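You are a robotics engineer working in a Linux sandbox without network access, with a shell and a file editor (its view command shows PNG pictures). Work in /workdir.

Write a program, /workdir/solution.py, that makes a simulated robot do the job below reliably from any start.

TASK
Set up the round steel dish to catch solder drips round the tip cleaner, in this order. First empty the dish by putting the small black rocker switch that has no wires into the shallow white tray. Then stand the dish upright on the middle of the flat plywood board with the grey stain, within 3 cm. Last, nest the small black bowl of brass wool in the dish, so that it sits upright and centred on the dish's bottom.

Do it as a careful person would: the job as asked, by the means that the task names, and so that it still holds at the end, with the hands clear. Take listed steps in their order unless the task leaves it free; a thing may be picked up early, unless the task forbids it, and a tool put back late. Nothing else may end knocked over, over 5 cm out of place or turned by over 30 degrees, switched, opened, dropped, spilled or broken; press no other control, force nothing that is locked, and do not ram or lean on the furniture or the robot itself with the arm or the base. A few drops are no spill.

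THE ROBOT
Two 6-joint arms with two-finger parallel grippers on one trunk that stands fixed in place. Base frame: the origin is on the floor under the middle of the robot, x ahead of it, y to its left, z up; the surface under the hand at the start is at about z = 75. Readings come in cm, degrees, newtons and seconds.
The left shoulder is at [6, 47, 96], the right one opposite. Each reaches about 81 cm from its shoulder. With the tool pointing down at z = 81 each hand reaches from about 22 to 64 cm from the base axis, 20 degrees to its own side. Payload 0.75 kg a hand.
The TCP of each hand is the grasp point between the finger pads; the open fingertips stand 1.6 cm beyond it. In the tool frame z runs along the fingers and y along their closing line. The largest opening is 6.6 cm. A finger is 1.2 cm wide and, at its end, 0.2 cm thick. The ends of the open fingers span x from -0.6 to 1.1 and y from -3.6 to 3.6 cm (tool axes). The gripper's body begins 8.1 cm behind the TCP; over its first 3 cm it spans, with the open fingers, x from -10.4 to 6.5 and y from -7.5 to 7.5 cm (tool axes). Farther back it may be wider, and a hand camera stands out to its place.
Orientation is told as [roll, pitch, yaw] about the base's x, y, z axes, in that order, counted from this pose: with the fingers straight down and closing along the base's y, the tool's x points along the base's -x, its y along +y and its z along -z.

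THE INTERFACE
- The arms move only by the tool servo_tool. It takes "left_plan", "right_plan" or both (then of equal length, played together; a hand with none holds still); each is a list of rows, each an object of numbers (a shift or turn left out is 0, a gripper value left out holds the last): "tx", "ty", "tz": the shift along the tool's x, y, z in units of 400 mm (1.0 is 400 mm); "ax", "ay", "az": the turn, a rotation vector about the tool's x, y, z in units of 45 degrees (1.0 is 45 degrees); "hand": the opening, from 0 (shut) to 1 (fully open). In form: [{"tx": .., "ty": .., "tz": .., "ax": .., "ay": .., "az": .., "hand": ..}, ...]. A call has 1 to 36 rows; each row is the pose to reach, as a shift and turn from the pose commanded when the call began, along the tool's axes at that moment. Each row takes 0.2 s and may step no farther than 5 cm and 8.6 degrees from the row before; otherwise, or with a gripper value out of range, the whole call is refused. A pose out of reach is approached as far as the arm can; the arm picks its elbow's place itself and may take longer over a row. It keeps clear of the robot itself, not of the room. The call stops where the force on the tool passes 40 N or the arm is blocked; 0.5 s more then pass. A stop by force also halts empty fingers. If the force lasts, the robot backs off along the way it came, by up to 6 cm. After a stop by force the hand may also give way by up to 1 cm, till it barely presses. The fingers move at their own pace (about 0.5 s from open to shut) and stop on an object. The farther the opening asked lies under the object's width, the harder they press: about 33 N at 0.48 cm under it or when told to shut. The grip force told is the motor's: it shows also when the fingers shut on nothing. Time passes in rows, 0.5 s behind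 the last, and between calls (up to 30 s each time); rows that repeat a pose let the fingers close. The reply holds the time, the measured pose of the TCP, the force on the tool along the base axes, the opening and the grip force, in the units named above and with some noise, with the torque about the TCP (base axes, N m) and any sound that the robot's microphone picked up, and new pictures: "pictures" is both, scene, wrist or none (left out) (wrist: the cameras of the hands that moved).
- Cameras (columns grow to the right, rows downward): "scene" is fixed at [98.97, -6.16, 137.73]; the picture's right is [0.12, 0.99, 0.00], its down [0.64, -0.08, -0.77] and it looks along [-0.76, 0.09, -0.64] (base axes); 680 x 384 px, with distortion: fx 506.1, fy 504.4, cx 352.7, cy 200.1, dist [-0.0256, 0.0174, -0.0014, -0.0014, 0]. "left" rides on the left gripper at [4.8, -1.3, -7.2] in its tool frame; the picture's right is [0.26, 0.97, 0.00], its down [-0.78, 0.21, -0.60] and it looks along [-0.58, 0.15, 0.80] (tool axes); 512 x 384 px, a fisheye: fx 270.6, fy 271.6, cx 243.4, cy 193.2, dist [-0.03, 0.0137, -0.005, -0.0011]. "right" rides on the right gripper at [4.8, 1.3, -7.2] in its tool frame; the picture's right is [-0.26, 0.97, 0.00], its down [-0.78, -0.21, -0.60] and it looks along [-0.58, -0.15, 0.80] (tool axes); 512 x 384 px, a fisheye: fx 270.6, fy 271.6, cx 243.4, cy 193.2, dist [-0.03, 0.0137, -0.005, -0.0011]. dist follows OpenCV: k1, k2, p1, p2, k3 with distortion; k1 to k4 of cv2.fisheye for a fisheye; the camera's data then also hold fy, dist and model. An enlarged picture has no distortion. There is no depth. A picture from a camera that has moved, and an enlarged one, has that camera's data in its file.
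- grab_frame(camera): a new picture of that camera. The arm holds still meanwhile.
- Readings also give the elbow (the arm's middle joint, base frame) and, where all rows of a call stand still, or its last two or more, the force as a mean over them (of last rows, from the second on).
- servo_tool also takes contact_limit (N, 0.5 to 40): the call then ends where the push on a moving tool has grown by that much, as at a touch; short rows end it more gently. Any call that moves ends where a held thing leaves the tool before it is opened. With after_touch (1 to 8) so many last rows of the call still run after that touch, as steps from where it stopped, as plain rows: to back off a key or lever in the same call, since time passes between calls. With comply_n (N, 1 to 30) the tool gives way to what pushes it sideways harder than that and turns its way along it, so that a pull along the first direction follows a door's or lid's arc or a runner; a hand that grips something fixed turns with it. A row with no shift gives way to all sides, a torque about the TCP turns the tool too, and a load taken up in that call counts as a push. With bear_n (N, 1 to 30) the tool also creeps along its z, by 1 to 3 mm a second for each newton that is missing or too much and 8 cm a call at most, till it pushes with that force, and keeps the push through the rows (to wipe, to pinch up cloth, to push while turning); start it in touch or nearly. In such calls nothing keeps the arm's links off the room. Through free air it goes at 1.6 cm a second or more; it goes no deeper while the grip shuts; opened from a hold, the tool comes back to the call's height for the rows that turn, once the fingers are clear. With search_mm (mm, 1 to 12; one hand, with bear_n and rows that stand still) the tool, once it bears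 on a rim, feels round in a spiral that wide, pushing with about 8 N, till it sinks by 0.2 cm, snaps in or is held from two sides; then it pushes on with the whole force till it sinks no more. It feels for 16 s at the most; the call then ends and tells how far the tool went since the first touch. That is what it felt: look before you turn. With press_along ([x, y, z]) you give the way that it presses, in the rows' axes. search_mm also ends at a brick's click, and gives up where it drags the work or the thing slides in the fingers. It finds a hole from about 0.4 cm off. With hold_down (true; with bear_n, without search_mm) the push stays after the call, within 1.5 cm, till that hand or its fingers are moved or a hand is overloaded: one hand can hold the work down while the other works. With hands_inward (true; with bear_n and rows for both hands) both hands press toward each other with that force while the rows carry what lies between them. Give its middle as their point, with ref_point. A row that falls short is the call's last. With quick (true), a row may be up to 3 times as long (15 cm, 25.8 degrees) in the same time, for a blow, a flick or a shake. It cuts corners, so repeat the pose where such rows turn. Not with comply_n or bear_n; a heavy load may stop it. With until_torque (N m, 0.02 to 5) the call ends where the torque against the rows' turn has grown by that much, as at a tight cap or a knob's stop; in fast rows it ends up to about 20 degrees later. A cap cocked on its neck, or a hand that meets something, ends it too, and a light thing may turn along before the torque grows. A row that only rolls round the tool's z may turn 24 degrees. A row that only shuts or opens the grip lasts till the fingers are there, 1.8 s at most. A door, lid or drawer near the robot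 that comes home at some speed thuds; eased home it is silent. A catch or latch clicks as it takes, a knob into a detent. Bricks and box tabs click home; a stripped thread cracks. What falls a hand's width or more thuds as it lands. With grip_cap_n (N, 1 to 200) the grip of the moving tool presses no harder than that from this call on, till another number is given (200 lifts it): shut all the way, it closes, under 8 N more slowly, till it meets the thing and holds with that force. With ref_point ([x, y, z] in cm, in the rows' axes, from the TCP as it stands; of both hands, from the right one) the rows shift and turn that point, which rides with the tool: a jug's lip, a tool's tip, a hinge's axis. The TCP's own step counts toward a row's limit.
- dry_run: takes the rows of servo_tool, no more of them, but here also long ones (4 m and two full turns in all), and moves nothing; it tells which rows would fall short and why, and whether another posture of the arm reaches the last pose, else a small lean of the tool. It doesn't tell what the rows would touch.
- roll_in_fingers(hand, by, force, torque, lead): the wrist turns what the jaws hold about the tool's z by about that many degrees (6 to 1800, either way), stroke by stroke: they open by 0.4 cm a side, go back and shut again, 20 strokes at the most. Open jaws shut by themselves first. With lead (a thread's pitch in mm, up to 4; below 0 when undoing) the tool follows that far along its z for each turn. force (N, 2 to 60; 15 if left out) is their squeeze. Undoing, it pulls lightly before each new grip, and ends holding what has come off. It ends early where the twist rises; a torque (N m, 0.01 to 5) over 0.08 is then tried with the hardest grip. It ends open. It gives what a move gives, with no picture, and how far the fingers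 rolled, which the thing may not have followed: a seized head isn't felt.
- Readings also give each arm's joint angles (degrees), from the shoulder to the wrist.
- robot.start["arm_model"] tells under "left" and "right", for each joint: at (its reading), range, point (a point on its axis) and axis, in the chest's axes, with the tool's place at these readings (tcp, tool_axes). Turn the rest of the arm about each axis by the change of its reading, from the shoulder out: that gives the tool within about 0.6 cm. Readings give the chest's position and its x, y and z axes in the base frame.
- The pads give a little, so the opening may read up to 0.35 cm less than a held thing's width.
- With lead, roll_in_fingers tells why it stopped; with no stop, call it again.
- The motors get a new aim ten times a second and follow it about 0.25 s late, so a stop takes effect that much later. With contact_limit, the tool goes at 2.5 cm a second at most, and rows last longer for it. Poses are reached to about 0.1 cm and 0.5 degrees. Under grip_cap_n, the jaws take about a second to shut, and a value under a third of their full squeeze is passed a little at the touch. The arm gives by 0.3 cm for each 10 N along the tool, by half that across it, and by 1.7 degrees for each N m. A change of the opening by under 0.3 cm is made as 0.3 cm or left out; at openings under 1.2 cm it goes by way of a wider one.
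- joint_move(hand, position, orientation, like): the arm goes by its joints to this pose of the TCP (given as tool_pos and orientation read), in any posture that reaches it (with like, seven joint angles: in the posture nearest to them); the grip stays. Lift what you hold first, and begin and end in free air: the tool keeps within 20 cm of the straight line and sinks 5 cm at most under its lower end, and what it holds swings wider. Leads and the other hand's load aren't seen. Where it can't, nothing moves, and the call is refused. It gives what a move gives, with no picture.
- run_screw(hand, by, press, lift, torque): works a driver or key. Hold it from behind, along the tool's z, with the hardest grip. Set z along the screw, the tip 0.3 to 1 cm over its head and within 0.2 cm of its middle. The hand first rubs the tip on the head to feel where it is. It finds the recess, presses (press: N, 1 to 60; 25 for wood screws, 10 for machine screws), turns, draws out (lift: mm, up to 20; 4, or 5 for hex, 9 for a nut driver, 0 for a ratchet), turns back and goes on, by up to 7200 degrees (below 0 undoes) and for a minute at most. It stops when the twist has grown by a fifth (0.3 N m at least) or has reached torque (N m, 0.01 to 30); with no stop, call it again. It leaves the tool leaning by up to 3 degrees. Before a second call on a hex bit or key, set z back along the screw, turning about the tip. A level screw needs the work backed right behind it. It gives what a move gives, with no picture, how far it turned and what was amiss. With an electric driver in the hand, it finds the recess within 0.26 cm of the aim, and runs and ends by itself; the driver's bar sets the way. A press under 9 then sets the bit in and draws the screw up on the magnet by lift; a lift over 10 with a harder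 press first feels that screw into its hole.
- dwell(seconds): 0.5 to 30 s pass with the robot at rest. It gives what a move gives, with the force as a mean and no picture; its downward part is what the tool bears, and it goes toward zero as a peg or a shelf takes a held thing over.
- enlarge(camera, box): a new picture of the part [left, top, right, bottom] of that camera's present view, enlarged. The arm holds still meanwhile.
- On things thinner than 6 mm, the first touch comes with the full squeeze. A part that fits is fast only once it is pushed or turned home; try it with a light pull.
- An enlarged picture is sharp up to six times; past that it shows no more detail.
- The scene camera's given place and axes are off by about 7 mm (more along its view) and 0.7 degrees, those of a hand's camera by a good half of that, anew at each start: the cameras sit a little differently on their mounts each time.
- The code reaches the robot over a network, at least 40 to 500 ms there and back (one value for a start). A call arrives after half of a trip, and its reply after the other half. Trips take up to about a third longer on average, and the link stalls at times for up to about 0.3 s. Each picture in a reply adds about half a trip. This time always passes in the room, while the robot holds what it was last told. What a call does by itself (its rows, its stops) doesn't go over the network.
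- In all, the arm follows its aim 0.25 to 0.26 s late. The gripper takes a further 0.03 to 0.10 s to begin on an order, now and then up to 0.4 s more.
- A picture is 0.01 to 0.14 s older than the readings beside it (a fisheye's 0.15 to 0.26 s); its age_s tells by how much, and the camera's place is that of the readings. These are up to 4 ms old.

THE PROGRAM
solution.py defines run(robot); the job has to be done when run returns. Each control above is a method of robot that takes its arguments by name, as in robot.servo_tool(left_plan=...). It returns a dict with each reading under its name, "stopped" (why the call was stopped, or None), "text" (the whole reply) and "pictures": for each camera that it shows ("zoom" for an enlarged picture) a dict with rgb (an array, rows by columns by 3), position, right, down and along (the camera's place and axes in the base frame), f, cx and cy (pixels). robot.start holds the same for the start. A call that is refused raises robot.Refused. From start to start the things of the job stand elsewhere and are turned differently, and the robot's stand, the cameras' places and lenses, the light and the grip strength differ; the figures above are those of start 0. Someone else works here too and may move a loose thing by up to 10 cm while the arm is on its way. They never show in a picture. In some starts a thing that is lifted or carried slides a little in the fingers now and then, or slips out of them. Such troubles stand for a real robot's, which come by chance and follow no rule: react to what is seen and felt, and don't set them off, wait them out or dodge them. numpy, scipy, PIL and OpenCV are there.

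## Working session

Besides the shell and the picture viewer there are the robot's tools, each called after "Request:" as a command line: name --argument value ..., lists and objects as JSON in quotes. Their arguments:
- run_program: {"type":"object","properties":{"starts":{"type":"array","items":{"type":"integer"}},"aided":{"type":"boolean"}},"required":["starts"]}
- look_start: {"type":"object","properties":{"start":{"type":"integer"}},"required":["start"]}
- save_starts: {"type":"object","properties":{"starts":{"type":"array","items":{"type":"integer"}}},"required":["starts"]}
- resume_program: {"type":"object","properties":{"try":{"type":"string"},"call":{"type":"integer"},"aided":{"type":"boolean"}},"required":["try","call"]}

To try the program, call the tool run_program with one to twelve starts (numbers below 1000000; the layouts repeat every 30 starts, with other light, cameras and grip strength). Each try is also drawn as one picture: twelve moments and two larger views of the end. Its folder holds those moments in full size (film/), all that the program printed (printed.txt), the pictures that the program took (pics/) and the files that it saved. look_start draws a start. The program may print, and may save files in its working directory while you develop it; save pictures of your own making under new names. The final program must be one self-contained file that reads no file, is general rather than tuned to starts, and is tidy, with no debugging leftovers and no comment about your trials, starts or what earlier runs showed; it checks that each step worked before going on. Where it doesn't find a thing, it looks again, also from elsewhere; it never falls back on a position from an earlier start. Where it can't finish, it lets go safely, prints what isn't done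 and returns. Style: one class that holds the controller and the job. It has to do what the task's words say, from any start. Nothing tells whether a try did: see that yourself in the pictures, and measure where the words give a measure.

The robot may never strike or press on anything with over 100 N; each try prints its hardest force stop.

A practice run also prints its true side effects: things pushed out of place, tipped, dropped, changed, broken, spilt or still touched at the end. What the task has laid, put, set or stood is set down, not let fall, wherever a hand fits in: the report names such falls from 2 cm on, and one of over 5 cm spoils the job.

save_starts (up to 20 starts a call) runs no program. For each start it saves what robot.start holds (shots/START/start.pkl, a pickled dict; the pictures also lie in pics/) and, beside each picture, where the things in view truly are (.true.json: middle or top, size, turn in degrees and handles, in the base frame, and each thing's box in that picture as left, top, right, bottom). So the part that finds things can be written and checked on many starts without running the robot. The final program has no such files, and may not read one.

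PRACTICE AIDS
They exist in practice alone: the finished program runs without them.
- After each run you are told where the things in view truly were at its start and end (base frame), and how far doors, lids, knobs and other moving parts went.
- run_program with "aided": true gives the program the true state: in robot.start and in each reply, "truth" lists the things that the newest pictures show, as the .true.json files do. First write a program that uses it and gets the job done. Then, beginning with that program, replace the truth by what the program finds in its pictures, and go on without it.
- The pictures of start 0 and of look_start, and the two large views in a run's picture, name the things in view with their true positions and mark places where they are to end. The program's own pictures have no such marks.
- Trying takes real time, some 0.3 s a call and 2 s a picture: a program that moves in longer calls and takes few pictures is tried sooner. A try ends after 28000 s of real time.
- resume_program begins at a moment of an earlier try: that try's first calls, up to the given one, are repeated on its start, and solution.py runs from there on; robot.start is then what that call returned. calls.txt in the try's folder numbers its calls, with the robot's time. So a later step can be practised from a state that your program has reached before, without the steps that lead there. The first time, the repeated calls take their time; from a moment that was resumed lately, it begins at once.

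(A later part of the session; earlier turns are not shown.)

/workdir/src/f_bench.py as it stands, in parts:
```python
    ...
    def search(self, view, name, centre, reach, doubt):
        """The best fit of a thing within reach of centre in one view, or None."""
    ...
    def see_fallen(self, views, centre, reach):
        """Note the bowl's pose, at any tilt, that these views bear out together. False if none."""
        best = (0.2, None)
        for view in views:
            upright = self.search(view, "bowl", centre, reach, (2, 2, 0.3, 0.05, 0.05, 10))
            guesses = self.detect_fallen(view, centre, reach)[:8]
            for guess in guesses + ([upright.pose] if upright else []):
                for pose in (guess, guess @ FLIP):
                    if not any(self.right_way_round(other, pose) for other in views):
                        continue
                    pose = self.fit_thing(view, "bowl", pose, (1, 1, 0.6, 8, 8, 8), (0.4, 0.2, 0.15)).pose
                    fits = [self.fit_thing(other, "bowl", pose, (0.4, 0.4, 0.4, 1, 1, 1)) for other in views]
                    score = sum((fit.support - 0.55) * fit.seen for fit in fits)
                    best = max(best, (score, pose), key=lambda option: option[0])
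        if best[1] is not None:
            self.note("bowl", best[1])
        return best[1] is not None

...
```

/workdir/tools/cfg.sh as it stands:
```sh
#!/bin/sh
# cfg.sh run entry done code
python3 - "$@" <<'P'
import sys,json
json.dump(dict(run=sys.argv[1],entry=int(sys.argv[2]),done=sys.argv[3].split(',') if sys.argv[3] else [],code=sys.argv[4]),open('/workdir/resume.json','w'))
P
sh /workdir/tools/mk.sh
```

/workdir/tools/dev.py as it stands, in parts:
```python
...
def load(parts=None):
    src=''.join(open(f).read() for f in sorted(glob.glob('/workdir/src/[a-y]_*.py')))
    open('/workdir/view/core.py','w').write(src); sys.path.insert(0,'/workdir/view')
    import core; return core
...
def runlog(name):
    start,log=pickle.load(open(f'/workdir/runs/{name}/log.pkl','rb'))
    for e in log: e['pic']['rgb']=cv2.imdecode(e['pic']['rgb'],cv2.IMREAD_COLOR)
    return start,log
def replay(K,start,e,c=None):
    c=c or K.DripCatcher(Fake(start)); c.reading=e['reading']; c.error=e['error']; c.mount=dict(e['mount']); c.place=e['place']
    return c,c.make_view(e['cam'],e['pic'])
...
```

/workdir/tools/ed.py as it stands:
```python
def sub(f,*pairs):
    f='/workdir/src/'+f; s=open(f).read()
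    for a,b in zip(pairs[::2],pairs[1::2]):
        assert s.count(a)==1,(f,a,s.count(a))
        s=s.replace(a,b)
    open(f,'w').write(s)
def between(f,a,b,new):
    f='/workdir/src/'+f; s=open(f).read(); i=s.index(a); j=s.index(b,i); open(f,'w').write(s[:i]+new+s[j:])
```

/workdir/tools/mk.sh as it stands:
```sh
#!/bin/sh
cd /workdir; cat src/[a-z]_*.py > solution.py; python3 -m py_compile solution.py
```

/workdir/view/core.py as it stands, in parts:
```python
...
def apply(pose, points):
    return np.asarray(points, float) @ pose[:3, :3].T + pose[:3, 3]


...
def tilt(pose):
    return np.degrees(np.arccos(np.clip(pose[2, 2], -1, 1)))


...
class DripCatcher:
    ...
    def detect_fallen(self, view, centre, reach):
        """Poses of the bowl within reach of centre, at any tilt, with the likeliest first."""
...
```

Request:
resume_program --try "026_start10" --call 138 --aided true

```text
start 10: the program ran to its end; ended at 355 s after 58 calls; force stops 0; side effects: none; picture: runs/027_start10/film.png
truly, at the start (base frame, cm): spare rocker switch middle [53.0, 10.0, 76.5], turned -90.0 degrees; sleeve tray top [29.8, 27.3, 75.4], turned 91.0 degrees; steel dish middle [53.0, 10.0, 77.0], turned -90.0 degrees; plywood offcut middle [32.7, -5.8, 75.9], turned -73.0 degrees; brass wool tip cleaner middle [48.7, -3.1, 76.4], turned 168.0 degrees; sleeve tray middle [29.8, 27.3, 75.8], turned 91.0 degrees; spare switch rocker middle [53.0, 10.0, 77.6], turned to -8.0 degrees (shut -8.0, open 8.0); wooden stick middle [31.0, 41.0, 75.2], turned -76.0 degrees; sponge middle [66.0, -9.0, 76.6]; wax tin middle [66.0, 2.0, 76.0], turned -90.0 degrees; pliers handle middle [36.8, 54.0, 75.5], turned to 41.0 degrees (shut 0.0, open 44.0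); tape measure middle [66.0, 13.0, 78.3], turned -80.0 degrees; soldering iron rest middle [55.0, 48.0, 77.7], turned -86.0 degrees
truly, at the end (base frame, cm): spare rocker switch middle [29.6, 27.5, 76.5], turned -91.0 degrees; sleeve tray top [29.8, 27.3, 75.4], turned 91.0 degrees; steel dish middle [32.3, -5.7, 78.8], turned -111.0 degrees; plywood offcut middle [32.7, -5.8, 75.9], turned -73.0 degrees; brass wool tip cleaner middle [32.4, -5.6, 78.6], turned -132.0 degrees; spare switch rocker middle [29.6, 27.5, 77.6], turned to -8.0 degrees (shut -8.0, open 8.0); sleeve tray middle [29.8, 27.3, 75.8], turned 91.0 degrees; wooden stick middle [31.0, 41.0, 75.2], turned -76.0 degrees; pliers handle middle [36.8, 54.0, 75.5], turned to 41.0 degrees (shut 0.0, open 44.0); hinged desk lid middle [45.0, -48.0, 72.9], turned to -0.0 degrees (shut 0.0, open 80.0); flat-nose pliers middle [37.4, 60.1, 75.6], turned -90.0 degrees; soldering iron rest middle [55.0, 48.0, 77.7], turned -86.0 degrees
truly, parts that move: spare switch rocker turns from -8 (shut) to 8 (open) degrees: -8 at the start, -8 to -8 on the way, -8 at the end; pliers handle turns from 0 (shut) to 44 (open) degrees: 41 at the start, 41 to 41 on the way, 41 at the end; hinged desk lid turns from 0 (shut) to 80 (open) degrees: -0 at the start, -0 to -0 on the way, -0 at the end; wired switch rocker turns from -8 (shut) to 8 (open) degrees: -8 at the start, -8 to -8 on the way, -8 at the end
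.02] q [ 56.  34.  81.   8.  65. -80.] F [1.8, 3.2, -9.3] w 6.07
  [39|14] carry True [32.6  -5.09 80.04] err [ 0.19  0.    4.87 -0.01 -0.41 -0.23] q [57. 31. 88. -1. 54. -2.] F [11.5, 16.1, -5.6] w 6.07
  [40|15] hold bowl 0.98/0.71 slid [ 0.02 -0.02 -0.1   1.05  0.16 -0.36] tilt 1.5 off [0.34 0.2  0.15] true tilt 0
  [40|15] see right dish True 0.97/0.40 [32.49 -5.16 76.79] tilt 0  off [0.39 0.24 0.04] true tilt 0
  [41|15] trim True 1 err [-0.05 -0.08 -0.02 -0.78 -0.42 -0.23] q [57. 31. 88. -0. 55. -2.] F [7.4, 10.7, -6.8] w 6.07
  [42|15] move right [32.58 -5.07 80.65] lean 9 err [ 0.04  0.1   0.22  0.15 -0.03  0.  ] q [57. 35. 90.  1. 48. -4.] F [1.7, 2.4, 3.6] w 6.07
  [47|15] touch True 0.92(4) 0.46(4) 0.27(8) 0.27(10) 0.13(12) -0.07(12) err [ 0.11  0.17 -0.07  0.49 -0.25  0.08] q [57. 36. 90.  1. 47. -4.] F [-6.9, -6.3, 12.4] w 6.07
  [48|15] grip right 6.6 200 -> 6.51 0.1
  [49|15] move right [32.26 -5.93 86.  ] lean 9 err [-0.33 -0.5  -1.12 -1.44  0.91  0.  ] q [57. 29. 91.  1. 55. -4.] F [0.3, 1.7, -8.6] w 6.59
  [50|15] grip right 6.6 200 -> 6.59 0.0
   ## truth dish [32.1, -5.4, 78.8] -> [32.3, -5.7, 78.8] tilt 0
   ## truth bowl [32.4, -5.4, 83.4] -> [32.4, -5.6, 78.6] tilt 0
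  [51|16] see right board True 0.85/0.61 [33.18 -5.64 75.  ] tilt 0  off [0.48 0.16 0.  ] true tilt 0
  [51|16] see right dish True 0.98/0.81 [32.63 -5.5  76.78] tilt 0  off [0.33 0.2  0.03] true tilt 0
  [51|16] see right bowl True 0.92/1.00 [32.74 -5.45 77.34] tilt 0  off [0.34 0.15 0.14] true tilt 0
  [51|16] DONE bowl [0.11 0.05 0.56]
  [52|16] move right [31.87 -6.54 86.  ] lean 7 err [-0.01 -0.03 -0.12 -0.08  0.06  0.02] q [57. 28. 91.  1. 56. -4.] F [0.2, 1.6, -8.0] w 6.59
  [53|16] move right [ 26. -30. 102.] lean 0 err [ 0.13  0.26  0.43  0.91 -0.34  0.21] q [ 40. -17. 116.  -0.  83.  -0.] F [8.9, 8.6, 0.9] w 6.59
  [54|17] see scene board True 0.89/1.00 [33.19 -5.67 75.  ] tilt 0  off [ 0.49  0.13 -0.  ] true tilt 0
  [55|18] see scene tray True 0.75/1.00 [29.83 27.21 75.02] tilt 0  off [ 0.03 -0.09  0.02] true tilt 0
  [56|19] see scene dish True 0.69/1.00 [32.9  -5.5  76.78] tilt 0  off [0.6  0.2  0.03] true tilt 0
  [57|20] see scene bowl True 1.00/1.00 [33.01 -5.41 77.34] tilt 0  off [0.61 0.19 0.14] true tilt 0
  [58|21] see scene switch True 0.99/1.00 [29.67 27.53 75.41] tilt 0  off [0.07 0.03 0.06] true tilt 0
switch to tray: done
dish to board: done
bowl to dish: done
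TRUE dish-board 0.41 bowl-dish 0.14 switch-tray 0.28 tilts [0, 0, 0] calls 58 pics 22
```

```bash
cd /workdir && grep -v "trim\|see .* board" runs/027_start10/printed.txt | head -42 | cut -c1-150
```

```text
  [0|-1] carry True [33.4  -3.26 88.08] err [0. 0. 0. 0. 0. 0.] q [ 60.  41.  62.   4.  66. -12.] F [-1.2, 3.3, -10.2] w 2.63
  [1|0] hold bowl  slid [0. 0. 0. 0. 0. 0.] tilt 87.4 off [1.86 0.94 6.37] true tilt 0
  [1|0] see left dish True 1.00/0.67 [32.61 -5.08 77.01] tilt 0  off [0.51 0.32 0.26] true tilt 0
  [3|0] grip left 6.6 200 -> 6.59 0.0
  [4|0] move left [39.82  2.84 86.  ] lean 49 err [ 0.1  -0.01  0.18 -0.39 -0.52 -0.06] q [ 66.  34.  95. -71.  40.  21.] F [8.0, -15.4, -7.7] w 6.59
  [5|0] grip left 6.6 200 -> 6.59 0.1
  [5|0] carry False [42.68  2.52 80.16] err [-2.76  0.32  6.02 -0.78 -0.19 -0.31] q [ 66.  34.  95. -71.  40.  21.] F [9.6, -15.7, -7.7] w 6.59
  [6|0] move left [41.91  5.98 92.16] lean 7 err [-0.4   0.27 -0.56  0.62  0.65 -0.12] q [49. 36. 65. -0. 74.  3.] F [-15.5, 17.6, -3.6] w 6.59
  [8|1] move left [ 26.  30. 102.] lean 0 err [ 0.24  0.12 -0.26 -1.08 -0.59  0.06] q [ 40. -18. 117.   0.  80.   2.] F [10.1, -9.1, 3.1] w 6.59
  [9|1] move right [41.43 -4.17 92.32] lean 10 err [-0.03 -0.16 -0.43 -0.72  0.28 -0.02] q [50. 37. 64. -1. 72.  0.] F [-13.8, -17.7, -2.7] w 6.59
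  [11|2] move right [ 26. -30. 102.] lean 0 err [ 0.09  0.24  0.3   0.69 -0.39  0.31] q [ 40. -17. 116.  -1.  83.  -0.] F [8.9, 9.6, 2.2] w 6.59
  [12|3] FALLEN False [45.98  1.33 75.  ] tilt 0 [0. 0.] off [14.38  6.23 -2.2 ] true tilt 0 3.3s
  [13|3] move left [41.12  5.57 92.13] lean 7 err [-0.26  0.06  0.25  1.25  0.87  0.11] q [50. 37. 62. -0. 77.  3.] F [-14.7, 17.5, -2.5] w 6.59
  [15|4] move left [ 26.  30. 102.] lean 0 err [ 0.29 -0.17 -0.21 -1.26 -0.84 -0.04] q [ 40. -18. 117.   0.  80.   2.] F [9.2, -9.5, 2.8] w 6.59
  [16|4] move right [40.76 -4.21 92.24] lean 9 err [-0.18 -0.36 -0.37 -0.93  0.48 -0.5 ] q [51. 36. 64. -1. 74.  1.] F [-13.7, -16.8, -3.1] w 6.59
  [18|5] move right [ 26. -30. 102.] lean 0 err [ 0.02  0.4   0.37  0.84 -0.26  0.61] q [ 41. -17. 116.  -0.  83.  -0.] F [8.4, 9.5, 2.3] w 6.59
  [19|6] FALLEN True [32.16 -4.65 78.26] tilt 30 [0.06 0.5 ] off [0.64 0.95 0.87] true tilt 0 7.7s
  [19|6] PLAN bowl right q 0 lean 7 strain 0.1 gap 0.24 1.7s
  [20|6] move right [33.16 -2.   91.14] lean 7 err [ 0.02 -0.3  -0.34 -0.78  0.02 -0.61] q [ 58.  45.  51.  -0.  94. -32.] F [-12.2, -23.5, -1.9] w 6.
  [21|7] see right dish True 1.00/0.81 [32.63 -5.2  76.86] tilt 0  off [0.53 0.2  0.11] true tilt 0
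  [21|7] see right bowl True 0.47/1.00 1.00/1.00 [32.09 -4.74 77.09] tilt 0  off [ 0.49  0.16 -0.11] true tilt 0
  [22|8] see scene dish True 1.00/0.69 [32.8  -5.15 76.86] tilt 0  off [0.7  0.25 0.11] true tilt 0
  [23|9] see scene bowl True 0.89/0.62 [32.03 -4.82 77.09] tilt 0  off [ 0.43  0.08 -0.11] true tilt 0
  [23|9] PLAN bowl right q 0 lean 8 strain 0.3 gap 0.33 1.8s
  [24|9] move right [32.92 -5.66 89.99] lean 8 err [0.06 0.17 0.05 0.15 0.17 0.04] q [ 54.  31.  78.   8.  72. -81.] F [12.5, 17.5, -2.0] w 6.59
  [25|10] see right dish True 0.95/0.89 [32.6  -5.28 76.76] tilt 0  off [0.5  0.12 0.01] true tilt 0
  [25|10] see right bowl True 0.96/1.00 [32.12 -4.88 77.19] tilt 0  off [ 0.52  0.02 -0.01] true tilt 0
  [26|10] grip right 6.6 200 -> 6.59 0.1
  [27|10] move right [32.44 -5.23 84.65] lean 8 err [ 0.08 -0.1   0.08  0.32  0.18  0.11] q [ 54.  34.  82.   8.  64. -82.] F [3.1, 2.3, 6.0] w 6.59
  [29|11] see right dish True 0.90/0.72 [32.51 -5.17 76.73] tilt 0  off [ 0.41  0.23 -0.02] true tilt 0
  [29|11] see right bowl True 0.96/1.00 [32.   -4.74 77.23] tilt 0  off [0.4  0.16 0.03] true tilt 0
  [30|11] move right [32.14 -4.89 82.71] lean 8 err [ 0.03 -0.1   0.07 -0.13 -0.2  -0.22] q [ 55.  36.  83.   8.  61. -81.] F [0.7, 0.7, 5.3] w 6.59
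  [31|12] see right dish True 0.84/0.68 [32.54 -5.19 76.63] tilt 0  off [ 0.44  0.21 -0.12] true tilt 0
  [31|12] see right bowl True 1.00/1.00 [32.04 -4.77 77.15] tilt 0  off [ 0.44  0.13 -0.05] true tilt 0
  [32|12] move right [31.94 -4.66 80.16] lean 8 err [-0.   -0.03  0.02 -0.07 -0.02 -0.05] q [ 55.  39.  83.   8.  58. -81.] F [0.9, -0.7, 5.6] w 6.59
  [33|13] see right dish None 0.56/0.60 0.56/0.62 0.22/0.68 0.56/0.62 0.22/0.68
  [33|13] see right bowl True 1.00/0.83 [32.01 -4.71 77.23] tilt 0  off [0.41 0.19 0.03] true tilt 0
  [34|13] grip right 0 20 -> 6.07 17.2
  [35|13] move right [31.9  -4.66 84.78] lean 8 err [-0.27 -0.16 -0.48 -0.36  0.49  0.26] q [ 56.  35.  82.   8.  64. -81.] F [0.9, -0.9, -9.2] w 6.07
  [35|13] carry True [31.9  -4.66 80.14] err [-0.27 -0.16  4.16 -0.36  0.49  0.26] q [ 56.  35.  82.   8.  64. -81.] F [0.9, -0.9, -9.2] w 6.07
  [36|14] hold bowl 1.00/0.72 slid [ 0.06  0.05 -0.11 -0.08  0.64  0.01] tilt 0.8 off [0.39 0.18 0.05] true tilt 1
  [36|14] see right dish True 0.97/0.40 [32.55 -5.18 76.8 ] tilt 0  off [0.45 0.22 0.05] true tilt 0
```

```bash
cd /workdir/tools && sh cfg.sh 026_start10 8 switch,dish "LET_GO[1]=(138,); s.put('left'); LET_GO[1]=(35,45,55); s.find('bowl',True); h=s.pick('bowl'); h and s.put(h)"
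```

```text
(no output)
```

Request:
resume_program --try "026_start10" --call 140 --aided true

```text
start 10: the program ran to its end; ended at 368 s after 61 calls; force stops 0; side effects: none; picture: runs/028_start10/film.png
truly, at the start (base frame, cm): spare rocker switch middle [53.0, 10.0, 76.5], turned -90.0 degrees; sleeve tray top [29.8, 27.3, 75.4], turned 91.0 degrees; steel dish middle [53.0, 10.0, 77.0], turned -90.0 degrees; plywood offcut middle [32.7, -5.8, 75.9], turned -73.0 degrees; brass wool tip cleaner middle [48.7, -3.1, 76.4], turned 168.0 degrees; sleeve tray middle [29.8, 27.3, 75.8], turned 91.0 degrees; spare switch rocker middle [53.0, 10.0, 77.6], turned to -8.0 degrees (shut -8.0, open 8.0); wooden stick middle [31.0, 41.0, 75.2], turned -76.0 degrees; sponge middle [66.0, -9.0, 76.6]; wax tin middle [66.0, 2.0, 76.0], turned -90.0 degrees; pliers handle middle [36.8, 54.0, 75.5], turned to 41.0 degrees (shut 0.0, open 44.0); tape measure middle [66.0, 13.0, 78.3], turned -80.0 degrees; soldering iron rest middle [55.0, 48.0, 77.7], turned -86.0 degrees
truly, at the end (base frame, cm): spare rocker switch middle [29.6, 27.5, 76.5], turned -91.0 degrees; sleeve tray top [29.8, 27.3, 75.4], turned 91.0 degrees; steel dish middle [32.0, -5.7, 78.8], turned -112.0 degrees; plywood offcut middle [32.7, -5.8, 75.9], turned -73.0 degrees; brass wool tip cleaner middle [32.1, -5.6, 78.6], turned -146.0 degrees; spare switch rocker middle [29.6, 27.5, 77.6], turned to -8.0 degrees (shut -8.0, open 8.0); sleeve tray middle [29.8, 27.3, 75.8], turned 91.0 degrees; wooden stick middle [31.0, 41.0, 75.2], turned -76.0 degrees; pliers handle middle [36.8, 54.0, 75.5], turned to 41.0 degrees (shut 0.0, open 44.0); hinged desk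 lid middle [45.0, -48.0, 72.9], turned to -0.0 degrees (shut 0.0, open 80.0); flat-nose pliers middle [37.4, 60.1, 75.6], turned -90.0 degrees; soldering iron rest middle [55.0, 48.0, 77.7], turned -86.0 degrees
truly, parts that move: spare switch rocker turns from -8 (shut) to 8 (open) degrees: -8 at the start, -8 to -8 on the way, -8 at the end; pliers handle turns from 0 (shut) to 44 (open) degrees: 41 at the start, 41 to 41 on the way, 41 at the end; hinged desk lid turns from 0 (shut) to 80 (open) degrees: -0 at the start, -0 to -0 on the way, -0 at the end
99
  [41|14] hold bowl 1.00/0.71 slid [ 0.07 -0.07 -0.11  0.5   0.4  -0.09] tilt 0.4 off [0.36 0.19 0.06] true tilt 0
  [41|14] see right dish True 0.90/0.40 [32.61 -5.19 76.81] tilt 0  off [0.51 0.21 0.06] true tilt 0
  [43|14] carry True [32.75 -4.94 79.94] err [0.02 0.11 4.95 0.02 0.11 0.3 ] q [57. 34. 82. -0. 62. -3.] F [9.0, 12.7, -5.2] w 5.99
  [44|15] hold bowl 0.98/0.71 slid [ 0.   -0.04 -0.11  0.79  0.49 -0.14] tilt 0.9 off [0.35 0.2  0.17] true tilt 1
  [44|15] see right dish True 0.97/0.43 [32.5  -5.18 76.78] tilt 0  off [0.4  0.22 0.03] true tilt 0
  [45|15] trim True 1 err [-0.04 -0.08 -0.07 -1.14  0.09  0.19] q [57. 34. 83. -0. 62. -3.] F [7.6, 10.9, -7.2] w 5.99
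  [46|15] move right [32.63 -4.93 80.5 ] lean 5 err [-0.01  0.01  0.02 -0.1  -0.11 -0.09] q [57. 37. 85.  0. 54. -3.] F [1.6, 4.5, 4.1] w 5.99
  [51|15] touch True 0.72(4) 0.47(5) 0.35(8) 0.23(10) 0.15(12) 0.15(15) err [ 0.09  0.11  0.15  0.34 -0.16  0.21] q [57. 38. 86.  1. 53. -4.] F [-4.7, -7.4, 15.2] w 5.92
  [52|15] grip right 6.6 200 -> 6.51 0.1
  [53|15] move right [32.43 -5.45 86.  ] lean 5 err [-0.25 -0.5  -0.93 -1.1   0.51 -0.5 ] q [57. 32. 85.  0. 62. -2.] F [-0.8, 0.3, -9.0] w 6.59
  [54|15] grip right 6.6 200 -> 6.59 0.1
   ## truth dish [32.1, -5.4, 78.8] -> [32.0, -5.7, 78.8] tilt 0
   ## truth bowl [32.3, -5.3, 83.5] -> [32.1, -5.6, 78.6] tilt 0
  [55|16] see right board True 0.88/0.61 [33.18 -5.64 75.01] tilt 0  off [0.48 0.16 0.01] true tilt 0
  [55|16] see right dish True 0.95/0.82 [32.42 -5.51 76.77] tilt 0  off [0.42 0.19 0.02] true tilt 0
  [55|16] see right bowl True 0.93/1.00 [32.47 -5.43 77.33] tilt 0  off [0.37 0.17 0.13] true tilt 0
  [55|16] DONE bowl [0.06 0.08 0.56]
  [56|16] move right [ 26. -30. 102.] lean 0 err [ 0.13  0.24  0.45  0.56 -0.24  0.32] q [ 40. -17. 115.  -1.  83.  -0.] F [9.9, 9.8, 3.1] w 6.59
  [57|17] see scene board True 0.89/1.00 [33.19 -5.66 75.  ] tilt 0  off [0.49 0.14 0.  ] true tilt 0
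  [58|18] see scene tray True 0.75/1.00 [29.83 27.21 75.02] tilt 0  off [ 0.03 -0.09  0.02] true tilt 0
  [59|19] see scene dish True 0.69/1.00 [32.66 -5.53 76.77] tilt 0  off [0.66 0.18 0.02] true tilt 0
  [60|20] see scene bowl True 0.99/1.00 [32.71 -5.41 77.33] tilt 0  off [0.61 0.19 0.13] true tilt 0
  [61|21] see scene switch True 1.00/1.00 [29.67 27.53 75.41] tilt 0  off [0.07 0.03 0.06] true tilt 0
switch to tray: done
dish to board: done
bowl to dish: done
TRUE dish-board 0.71 bowl-dish 0.14 switch-tray 0.28 tilts [0, 0, 0] calls 61 pics 22
```

```bash
cd /workdir && grep -v "trim\|see .* board" runs/028_start10/printed.txt | head -22 | cut -c1-150; ls runs/028_start10/pics | head -3; sed -n 136,144p runs/028_start10/calls.txt
```

```text
  [0|-1] carry True [46.01  3.9  83.01] err [0. 0. 0. 0. 0. 0.] q [ 32.  59.  55.  56.  76. -14.] F [-13.6, 8.6, 3.0] w 2.7
  [1|0] hold bowl  slid [0. 0. 0. 0. 0. 0.] tilt 34.4 off [13.12  6.52  2.59] true tilt 0
  [1|0] see left dish True 0.87/0.42 [32.7 -4.9 77.2] tilt 0  off [0.6  0.5  0.45] true tilt 0
  [2|0] move left [46.    3.9  83.59] lean 54 err [-0.17  0.33 -2.21  1.24  1.22  0.09] q [ 32.  60.  55.  56.  76. -14.] F [3.1, -2.6, -5.4] w 0.11
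  [3|0] grip left 6.6 200 -> 6.59 0.0
  [4|0] move left [49.04  9.51 85.97] lean 53 err [-0.17  0.05 -0.71  0.39  1.13  0.01] q [ 25.  57.  53.  53.  84. -12.] F [-4.5, 0.7, -6.8] w 6.59
  [5|0] grip left 6.6 200 -> 6.59 0.0
  [5|0] carry False [42.68  2.52 80.16] err [  6.2    7.06   5.1  -42.5  100.4   52.54] q [ 25.  57.  53.  53.  84. -12.] F [-3.7, -0.3, -9.1] w 6.59
  [6|0] move left [41.35  6.73 92.06] lean 5 err [ 0.24 -0.08  0.2  -0.26 -0.28  0.11] q [49. 36. 63. -0. 77.  3.] F [14.4, -16.3, -1.0] w 6.59
  [8|1] move left [ 26.  30. 102.] lean 0 err [ 0.17 -0.23  0.62 -0.1  -0.6  -0.14] q [ 41. -17. 115.  -0.  83.   3.] F [8.7, -9.3, 3.1] w 6.59
  [9|1] move right [40.37 -3.07 92.36] lean 11 err [ 0.04 -0.25 -0.43 -0.79  0.31 -0.09] q [52. 37. 63. -1. 72.  0.] F [-12.6, -17.8, -2.8] w 6.59
  [11|2] move right [ 26. -30. 102.] lean 0 err [-0.08  0.29  0.34  0.91 -0.32  0.11] q [ 41. -18. 116.  -0.  83.   0.] F [8.4, 9.5, 3.0] w 6.59
  [12|3] FALLEN False [44.89  2.7  75.  ] tilt 0 [0. 0.] off [13.29  7.6  -2.2 ] true tilt 0 3.7s
  [13|3] move left [41.12  5.57 92.13] lean 7 err [-0.31  0.4  -1.05  0.98  1.01  0.19] q [50. 36. 65.  0. 74.  3.] F [-15.4, 18.6, -3.5] w 6.59
  [15|4] move left [ 26.  30. 102.] lean 0 err [ 0.27 -0.46  0.96 -0.84 -0.9  -0.34] q [ 41. -18. 114.  -0.  82.   3.] F [8.6, -9.9, 3.1] w 6.59
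  [16|4] move right [40.76 -4.21 92.24] lean 9 err [-0.06 -0.19 -0.43 -0.88  0.53  0.12] q [51. 37. 63. -1. 74.  0.] F [-12.9, -17.0, -2.9] w 6.59
  [18|5] move right [ 26. -30. 102.] lean 0 err [-0.02  0.28  0.44  0.96 -0.68  0.21] q [ 41. -18. 116.  -1.  83.   0.] F [8.9, 9.6, 2.8] w 6.59
  [19|6] FALLEN True [32.65 -4.89 79.02] tilt 45 [0.1  0.71] off [1.19 1.   1.4 ] true tilt 0 7.6s
  [19|6] PLAN bowl left q 0 lean 42 strain 2.0 gap -0.03 1.5s
  [20|6] move left [32.76  3.97 88.48] lean 42 err [-0.45  0.47 -1.16  0.99  0.94 -0.02] q [ 49.  21. 110.  60.  29.  26.] F [-7.9, 10.8, 4.0] w 6.59
  [21|7] see left dish True 0.89/0.85 [32.47 -5.43 77.21] tilt 0  off [ 0.38 -0.02  0.46] true tilt 0
  [21|7] see left bowl True 0.25/1.00 0.96/1.00 [32.03 -5.07 77.6 ] tilt 0  off [ 0.43 -0.17  0.4 ] true tilt 0
172_left.json
172_left.png
173_left.json
136 231.3 s servo_tool
137 234.7 s servo_tool
138 235.1 s grab_frame
139 242.6 s servo_tool
140 242.6 s grab_frame
141 242.8 s grab_frame
142 244.1 s servo_tool
143 246.3 s servo_tool
144 250.1 s servo_tool
```

```bash
cd /workdir/tools && python3 - <<'E'
from ed import *
sub('f_bench.py','''            upright = self.search(view, "bowl", centre, reach, (2, 2, 0.3, 0.05, 0.05, 10))
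            guesses = self.detect_fallen(view, centre, reach)[:8]
            for guess in guesses + ([upright.pose] if upright else []):
''','''            upright = [self.search(view, "bowl", *area, (2, 2, 0.3, 0.05, 0.05, 10))
                       for area in ((centre, reach), (self.place["dish"][:3, 3], 3.0))]
            guesses = self.detect_fallen(view, centre, reach)[:8]
            for guess in guesses + [found.pose for found in upright if found]:
''')
E
cat > w9.py <<'E'
from dev import *
K=load()
for run,idx,centre,reach in (('027_start10',(4,5,6),K.BENCH,40),('028_start10',(4,5,6),K.BENCH,40),('028_start10',(1,2,3),np.array([40.,0,75]),12),('026_start10',(0,1,2),np.array([36.,-5,75]),12)):
    start,log=runlog(run); V=[]
    for i in idx:
        c,v=replay(K,start,log[i]); V.append(v)
    t=time.time(); r=c.see_fallen(V,centre,reach); P=c.place['bowl']; T=[log[i]['truth'] for i in idx if 'bowl' in log[i]['truth']][-1]['bowl']
    print(run,r,K.tilt(P),K.apply(P,1.4*K.UP)-T['centre'],T['tilt'],time.time()-t)
E
python3 w9.py; python3 w4.py | cut -c1-150;  sh cfg.sh 014_start10 39 switch,dish "s.drop(3.0,pics=False); s.find('bowl',True); LET_GO[1]=(138,); h=s.pick('bowl'); h and s.put(h); LET_GO[1]=(35,45,55); s.find('bowl',True); h=s.pick('bowl'); h and s.put(h)"
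```

```text
027_start10 True 2.088984359102962 [0.54 0.08 0.01] 0 7.840922117233276
028_start10 True 2.577560822224189 [0.65 0.13 0.18] 0 7.548544406890869
028_start10 True 3.878837433859117 [0.49 0.11 0.36] 0 4.28748631477356
026_start10 True 87.80911653944098 [0.46 0.36 0.27] 88 5.544405460357666
014_start12 (42, 43, 44) 12 True 0.90/1.00 0.80/1.00 0.88/1.00 off [ 0.3   0.1  -0.07] tilt 87 88 axis [0.98 0.2 ] 5.6s
014_start12 (45, 46, 47) 40 True 0.84/1.00 0.66/0.26 0.89/1.00 off [ 0.25  0.11 -0.09] tilt 88 88 axis [0.98 0.21] 7.5s
016_start10 (0, 1, 2) 12 True 0.79/1.00 0.82/1.00 0.83/0.79 off [0.76 0.26 0.44] tilt 88 88 axis [-0.97 -0.26] 5.2s
017_start10 (0, 1, 2) 12 True 0.81/1.00 0.82/1.00 0.73/1.00 off [ 0.6   0.28 -0.25] tilt 21 21 axis [0.34 0.12] 6.0s
018_start10 (0, 1, 2) 12 True 0.75/1.00 0.83/1.00 0.87/0.90 off [ 0.58  0.28 -0.07] tilt 88 88 axis [-0.9  -0.43] 5.3s
019_start10 (0, 1, 2) 12 False 0.00/1.00 0.00/1.00 0.00/1.00 off [ -9.6 -22.3   1.8] tilt 0 0 axis [0. 0.] 2.7s
019_start10 (0, 1, 2) 40 True 0.87/0.44 0.92/1.00 1.00/1.00 off [0.22 0.24 0.22] tilt 0 0 axis [0. 0.] 5.8s
020_start10 (0, 1, 2) 12 True 0.99/1.00 1.00/1.00 0.99/1.00 off [ 0.44  0.11 -0.04] tilt 1 0 axis [0.01 0.01] 5.6s
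021_start12 (24, 25, 26) 12 True 0.85/1.00 0.82/1.00 0.80/0.89 off [ 0.2   0.22 -0.14] tilt 59 60 axis [ 0.82 -0.25] 5.5s
021_start12 (27, 28, 29) 40 True 0.87/1.00 0.00/0.00 0.89/0.92 off [0.27 0.23 0.26] tilt 60 60 axis [ 0.84 -0.23] 7.0s
```

Request:
resume_program --try "014_start10" --call 109 --aided true

```text
start 10: the program ran to its end; ended at 628 s after 229 calls; force stops 0; side effects: none; picture: runs/029_start10/film.png
truly, at the start (base frame, cm): spare rocker switch middle [53.0, 10.0, 76.5], turned -90.0 degrees; sleeve tray top [29.8, 27.3, 75.4], turned 91.0 degrees; steel dish middle [53.0, 10.0, 77.0], turned -90.0 degrees; plywood offcut middle [32.7, -5.8, 75.9], turned -73.0 degrees; brass wool tip cleaner middle [48.7, -3.1, 76.4], turned 168.0 degrees; sleeve tray middle [29.8, 27.3, 75.8], turned 91.0 degrees; spare switch rocker middle [53.0, 10.0, 77.6], turned to -8.0 degrees (shut -8.0, open 8.0); wooden stick middle [31.0, 41.0, 75.2], turned -76.0 degrees; sponge middle [66.0, -9.0, 76.6]; wax tin middle [66.0, 2.0, 76.0], turned -90.0 degrees; pliers handle middle [36.8, 54.0, 75.5], turned to 41.0 degrees (shut 0.0, open 44.0); tape measure middle [66.0, 13.0, 78.3], turned -80.0 degrees; soldering iron rest middle [55.0, 48.0, 77.7], turned -86.0 degrees
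truly, at the end (base frame, cm): spare rocker switch middle [29.6, 27.5, 76.5], turned -91.0 degrees; sleeve tray top [29.8, 27.3, 75.4], turned 91.0 degrees; steel dish middle [33.1, -5.3, 78.8], turned -118.0 degrees; plywood offcut middle [32.7, -5.8, 75.9], turned -73.0 degrees; brass wool tip cleaner middle [33.1, -5.3, 78.6], turned 122.0 degrees; spare switch rocker middle [29.6, 27.5, 77.6], turned to -8.0 degrees (shut -8.0, open 8.0); sleeve tray middle [29.8, 27.3, 75.8], turned 91.0 degrees; wooden stick middle [31.0, 41.0, 75.2], turned -76.0 degrees; pliers handle middle [36.8, 54.0, 75.5], turned to 41.0 degrees (shut 0.0, open 44.0); hinged desk lid middle [45.0, -48.0, 72.9], turned to -0.0 degrees (shut 0.0, open 80.0); flat-nose pliers middle [37.4, 60.1, 75.6], turned -90.0 degrees; soldering iron rest middle [55.0, 48.0, 77.7], turned -86.0 degrees; wired switch rocker middle [24.2, 67.1, 76.5], turned to -8.0 degrees (shut -8.0, open 8.0)
truly, parts that move: spare switch rocker turns from -8 (shut) to 8 (open) degrees: -8 at the start, -8 to -8 on the way, -8 at the end; pliers handle turns from 0 (shut) to 44 (open) degrees: 41 at the start, 41 to 41 on the way, 41 at the end; hinged desk lid turns from 0 (shut) to 80 (open) degrees: -0 at the start, -0 to -0 on the way, -0 at the end; wired switch rocker turns from -8 (shut) to 8 (open) degrees: -8 at the start, -8 to -8 on the way, -8 at the end
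h None 0.00/0.14 0.27/0.42 0.18/0.46
  [211|64] move left [43.31  0.91 84.24] lean 12 err [-0.04  0.   -0.18  0.09  0.11 -0.34] q [ 48.  51.  52.  10.  69. -42.] F [-2.4, 2.3, -10.5] w 6.07
  [212|64] carry True [33.61 -5.62 80.28] err [ 0.1   0.01  4.91  0.05 -0.61 -0.18] q [63. 47. 57.  0. 64.  4.] F [-6.9, 15.2, 1.0] w 6.03
  [213|65] hold bowl 0.98/0.72 slid [ 0.07 -0.02 -0.06 -0.11 -1.51  0.05] tilt 1.9 off [0.52 0.27 0.33] true tilt 2
  [213|65] see left dish True 0.97/0.50 [33.63 -5.41 76.93] tilt 0  off [0.43 0.19 0.18] true tilt 0
  [213|65] trim True 0 err [-0.05  0.01  0.   -1.2  -1.46 -0.19] q [63. 47. 57.  0. 64.  4.] F [-6.9, 15.2, 1.0] w 6.03
  [214|65] move left [33.76 -5.62 80.98] lean 11 err [-0.08 -0.08 -0.02 -0.02  0.22  0.06] q [62. 52. 56.  1. 62.  4.] F [-12.8, 24.5, 0.7] w 6.03
  [219|65] touch True 0.68(1) 0.48(3) 0.23(6) 0.10(8) 0.08(8) 0.07(9) err [ 0.12 -0.02  0.07 -0.2  -0.25 -0.08] q [62. 52. 57.  1. 60.  4.] F [3.6, -7.8, 9.1] w 5.99
  [220|65] grip left 6.6 200 -> 6.55 0.1
  [221|65] move left [33.28 -4.42 86.  ] lean 10 err [-0.24  0.15 -0.36  0.32  0.44  0.05] q [62. 46. 59.  1. 66.  4.] F [12.9, -24.3, -3.6] w 6.59
  [222|65] grip left 6.6 200 -> 6.59 0.0
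   ## truth dish [33.2, -5.6, 78.8] -> [33.1, -5.3, 78.8] tilt 0
   ## truth bowl [33.1, -5.7, 83.3] -> [33.1, -5.3, 78.6] tilt 0
  [223|66] see left board True 0.64/0.59 [33.26 -5.7  75.  ] tilt 0  off [ 0.56  0.1  -0.  ] true tilt 0
  [223|66] see left dish True 1.00/0.83 [33.59 -5.01 76.94] tilt 0  off [0.49 0.29 0.19] true tilt 0
  [223|66] see left bowl True 0.99/1.00 [33.65 -5.04 77.48] tilt 0  off [0.55 0.26 0.28] true tilt 0
  [223|66] DONE bowl [ 0.06 -0.04  0.53]
  [224|66] move left [ 26.  30. 102.] lean 0 err [-0.29  0.14 -0.37 -0.32  0.08 -0.03] q [ 41. -18. 117.   0.  81.   3.] F [8.1, -8.8, 2.2] w 6.59
  [225|67] see scene board True 0.93/1.00 [33.18 -5.68 74.99] tilt 0  off [ 0.48  0.12 -0.01] true tilt 0
  [226|68] see scene tray True 0.75/1.00 [29.83 27.21 75.02] tilt 0  off [ 0.03 -0.09  0.02] true tilt 0
  [227|69] see scene dish True 0.85/1.00 [33.77 -5.   76.95] tilt 0  off [0.67 0.3  0.2 ] true tilt 0
  [228|70] see scene bowl True 0.99/1.00 [33.83 -5.06 77.47] tilt 0  off [0.73 0.24 0.27] true tilt 0
  [229|71] see scene switch True 0.99/1.00 [29.67 27.53 75.41] tilt 0  off [0.07 0.03 0.06] true tilt 0
switch to tray: done
dish to board: done
bowl to dish: done
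TRUE dish-board 0.64 bowl-dish 0.00 switch-tray 0.28 tilts [0, 0, 0] calls 229 pics 72
```

```bash
cd /workdir && grep "PLAN\|FALLEN\|truth\|touch\|grip .* 0 \|hold\|see .* bowl\|!!\|trim False" runs/029_start10/printed.txt | cut -c1-150
```

```text
   ## truth dish [32.6, -5.9, 78.8] -> [33.2, -5.6, 78.8] tilt 0
   ## truth bowl [48.7, -3.0, 78.8] -> [33.5, -4.1, 80.2] tilt 88
  [11|2] FALLEN True [35.14 -3.09 80.43] tilt 88 [-0.86 -0.51] off [0.44 0.3  0.29] true tilt 88 5.3s
  [11|2] PLAN bowl right q 1 lean 11 strain 1.0 gap 0.21 1.5s
  [13|3] see right bowl True 0.82/1.00 [35.15 -3.03 80.52] tilt 88 [-0.85 -0.52] off [0.46 0.34 0.38] true tilt 88
  [17|4] see right bowl True 0.83/1.00 [35.07 -3.05 80.5 ] tilt 88 [-0.84 -0.54] off [0.39 0.3  0.34] true tilt 88
  [21|5] see right bowl True 0.87/1.00 [35.03 -3.04 80.43] tilt 88 [-0.85 -0.53] off [0.34 0.32 0.28] true tilt 88
  [25|6] see right bowl True 0.95/1.00 [35.   -3.02 80.36] tilt 88 [-0.85 -0.53] off [0.31 0.35 0.21] true tilt 88
  [26|6] grip right 0 20 -> 2.63 17.3
  [28|7] hold bowl  slid [0. 0. 0. 0. 0. 0.] tilt 87.2 off [0.32 0.25 0.16] true tilt 87
  [32|8] hold bowl  slid [0. 0. 0. 0. 0. 0.] tilt 138.1 off [0.15 0.36 0.19] true tilt 139
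  [40|9] touch True 0.83(5) 0.37(-11) 0.18(7) 0.17(9) 0.17(11) err [ 0.29  0.05  0.17  0.35  0.02 -0.15] q [ 36.  58.  59.  55.  60. -10.] F [-16.5, -
  [44|10] see right bowl False 0.00/1.00 0.00/1.00 0.00/1.00
  [52|13] FALLEN True [45.73  1.85 77.99] tilt 179 [0.01 0.01] off [ 0.85 -0.23 -4.71] true tilt 139 4.5s
  [52|13] PLAN bowl left q 2 lean 28 strain 0.0 gap 1.32 1.6s
  [54|14] see left bowl True 0.88/1.00 [45.73  1.88 78.03] tilt 179 [-0.02  0.01] off [ 0.8  -0.21 -4.67] true tilt 139
  [59|15] see left bowl True 0.85/1.00 [45.78  1.88 77.98] tilt 179 [-0.02  0.01] off [ 0.86 -0.21 -4.72] true tilt 139
  [62|16] see left bowl True 0.93/1.00 [45.77  1.88 78.  ] tilt 179 [-0.02  0.01] off [ 0.85 -0.21 -4.7 ] true tilt 139
  [69|17] see left bowl True 0.98/0.77 [45.76  1.87 78.02] tilt 179 [-0.02  0.01] off [ 0.84 -0.21 -4.68] true tilt 139
  [70|17] grip left 0 20 -> 6.03 17.7
  [72|18] hold bowl  slid [0. 0. 0. 0. 0. 0.] tilt 178.0 off [0.53 0.3  0.19] true tilt 179
  [77|20] hold bowl  slid [0. 0. 0. 0. 0. 0.] tilt 103.1 off [0.46 0.14 0.47] true tilt 105
  [85|20] touch True 0.71(4) 0.58(6) 0.49(9) 0.44(14) 0.41(13) err [-0.12 -0.4   0.41 -0.4  -0.39 -0.36] q [35. 55. 67. 57. 59. 75.] F [5.2, -1.9, 12.
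   ## truth bowl [44.8, 1.5, 81.2] -> [44.7, 2.4, 78.1] tilt 88
  [89|21] see left bowl False 0.00/1.00 0.00/1.00 0.00/1.00
  [91|23] see scene bowl False 0.00/1.00 0.00/1.00 0.00/1.00
  [98|26] FALLEN True [45.7   3.95 78.21] tilt 87 [-0.38 -0.92] off [0.47 0.26 0.17] true tilt 88 5.4s
  [98|26] PLAN bowl left q 1 lean 12 strain 0.1 gap 2.53 1.1s
  [100|27] see left bowl True 0.92/1.00 [45.65  3.93 78.06] tilt 87 [-0.39 -0.92] off [0.41 0.24 0.03] true tilt 88
  [105|28] see left bowl True 0.97/1.00 [45.67  3.91 78.19] tilt 87 [-0.39 -0.92] off [0.42 0.23 0.17] true tilt 88
  [107|29] see left bowl True 0.93/1.00 [45.71  3.9  78.19] tilt 87 [-0.39 -0.92] off [0.46 0.22 0.16] true tilt 88
  [110|30] see left bowl True 0.95/1.00 [45.71  3.91 78.22] tilt 87 [-0.39 -0.92] off [0.46 0.23 0.19] true tilt 88
  [111|30] grip left 0 20 -> 2.59 18.1
  [113|31] hold bowl  slid [0. 0. 0. 0. 0. 0.] tilt 87.1 off [0.45 0.43 0.21] true tilt 86
  [117|33] hold bowl  slid [0. 0. 0. 0. 0. 0.] tilt 35.3 off [0.42 0.23 0.29] true tilt 34
  [122|33] touch True 0.81(5) 0.36(6) 0.17(6) -0.09(8) err [ 0.01 -0.11 -0.09 -0.19  0.01 -0.1 ] q [ 32.  56.  68.  65.  62. -22.] F [-16.5, 12.6, 7.6
   ## truth bowl [44.4, 1.7, 81.3] -> [44.8, 2.1, 76.4] tilt 0
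  [126|34] see left bowl True 0.97/1.00 [45.17  2.22 75.4 ] tilt 0  off [0.37 0.12 0.4 ] true tilt 0
  [134|38] FALLEN True [45.4   2.34 75.33] tilt 4 [-0.07  0.03] off [0.5  0.28 0.33] true tilt 0 4.2s
  [134|38] PLAN bowl left q 0 lean 16 strain 0.0 gap 1.30 1.0s
  [136|39] see left bowl True 1.00/1.00 [45.23  2.44 75.19] tilt 0  off [0.43 0.33 0.19] true tilt 0
  [140|40] see left bowl True 0.96/1.00 [45.21  2.48 75.31] tilt 0  off [0.41 0.37 0.31] true tilt 0
  [142|41] see left bowl True 1.00/1.00 [45.22  2.48 75.34] tilt 0  off [0.42 0.37 0.34] true tilt 0
  [144|42] see left bowl True 1.00/0.81 [45.2   2.49 75.28] tilt 0  off [0.41 0.38 0.28] true tilt 0
  [145|42] grip left 0 20 -> 5.99 19.6
  [147|43] hold bowl 1.00/0.72 slid [ 0.03  0.   -0.04 -0.59 -0.6   0.27] tilt 0.8 off [0.54 0.28 0.29] true tilt 0
   !! [150] stopped stopped in row 7 (left hand): the held thing left the tool; the commanded pose is now the measured one
  [151|45] hold bowl 0.00/0.57 0.00/0.57 0.00/0.58 0.00/0.69 0.00/0.50 0.00/0.60 0.00/0.64 0.00/0.57 0.00/0.62 0.00/0.71 slid [0. 0. 0. 0. 0. 0.] tilt
  [164|49] FALLEN True [43.69  0.87 74.93] tilt 6 [-0.1   0.01] off [ 0.45  0.18 -0.07] true tilt 0 5.0s
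  [164|49] PLAN bowl left q 0 lean 13 strain 0.1 gap 0.49 1.4s
  [166|50] see left bowl True 0.96/1.00 [43.66  0.73 74.97] tilt 2  off [ 0.56  0.06 -0.03] true tilt 0
  [170|51] see left bowl True 0.93/1.00 [43.62  0.83 75.17] tilt 2  off [0.53 0.17 0.17] true tilt 0
  [173|52] see left bowl True 1.00/1.00 [43.64  0.86 75.22] tilt 2  off [0.54 0.2  0.22] true tilt 0
  [180|52] trim False 6 err [-0.32  0.3  -0.51  0.99  0.97 -0.12] q [ 48.  56.  55.  11.  62. -46.] F [-8.8, 9.5, 3.7] w 6.59
  [181|53] see left bowl True 0.97/0.82 [43.54  0.84 75.21] tilt 2  off [0.54 0.18 0.21] true tilt 0
  [194|58] FALLEN True [43.44  1.04 75.36] tilt 4 [-0.07  0.03] off [0.34 0.39 0.35] true tilt 0 5.3s
  [194|58] PLAN bowl left q 0 lean 14 strain 0.1 gap 0.54 1.3s
  [196|59] see left bowl True 0.99/1.00 [43.52  0.82 74.99] tilt 1  off [ 0.53  0.14 -0.01] true tilt 0
  [201|60] see left bowl True 0.99/1.00 [43.51  0.91 75.23] tilt 1  off [0.53 0.23 0.23] true tilt 0
  [204|61] see left bowl True 1.00/1.00 [43.51  0.9  75.25] tilt 1  off [0.52 0.22 0.25] true tilt 0
  [206|62] see left bowl True 1.00/0.82 [43.51  0.93 75.26] tilt 1  off [0.52 0.25 0.25] true tilt 0
  [207|62] grip left 0 20 -> 6.1 17.5
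  [209|63] hold bowl 1.00/0.71 slid [ 0.06  0.06 -0.07 -0.76  0.66  0.35] tilt 0.4 off [0.53 0.25 0.3 ] true tilt 0
  [213|65] hold bowl 0.98/0.72 slid [ 0.07 -0.02 -0.06 -0.11 -1.51  0.05] tilt 1.9 off [0.52 0.27 0.33] true tilt 2
  [219|65] touch True 0.68(1) 0.48(3) 0.23(6) 0.10(8) 0.08(8) 0.07(9) err [ 0.12 -0.02  0.07 -0.2  -0.25 -0.08] q [62. 52. 57.  1. 60.  4.] F [3.6, -7
   ## truth dish [33.2, -5.6, 78.8] -> [33.1, -5.3, 78.8] tilt 0
   ## truth bowl [33.1, -5.7, 83.3] -> [33.1, -5.3, 78.6] tilt 0
  [223|66] see left bowl True 0.99/1.00 [33.65 -5.04 77.48] tilt 0  off [0.55 0.26 0.28] true tilt 0
  [228|70] see scene bowl True 0.99/1.00 [33.83 -5.06 77.47] tilt 0  off [0.73 0.24 0.27] true tilt 0
```

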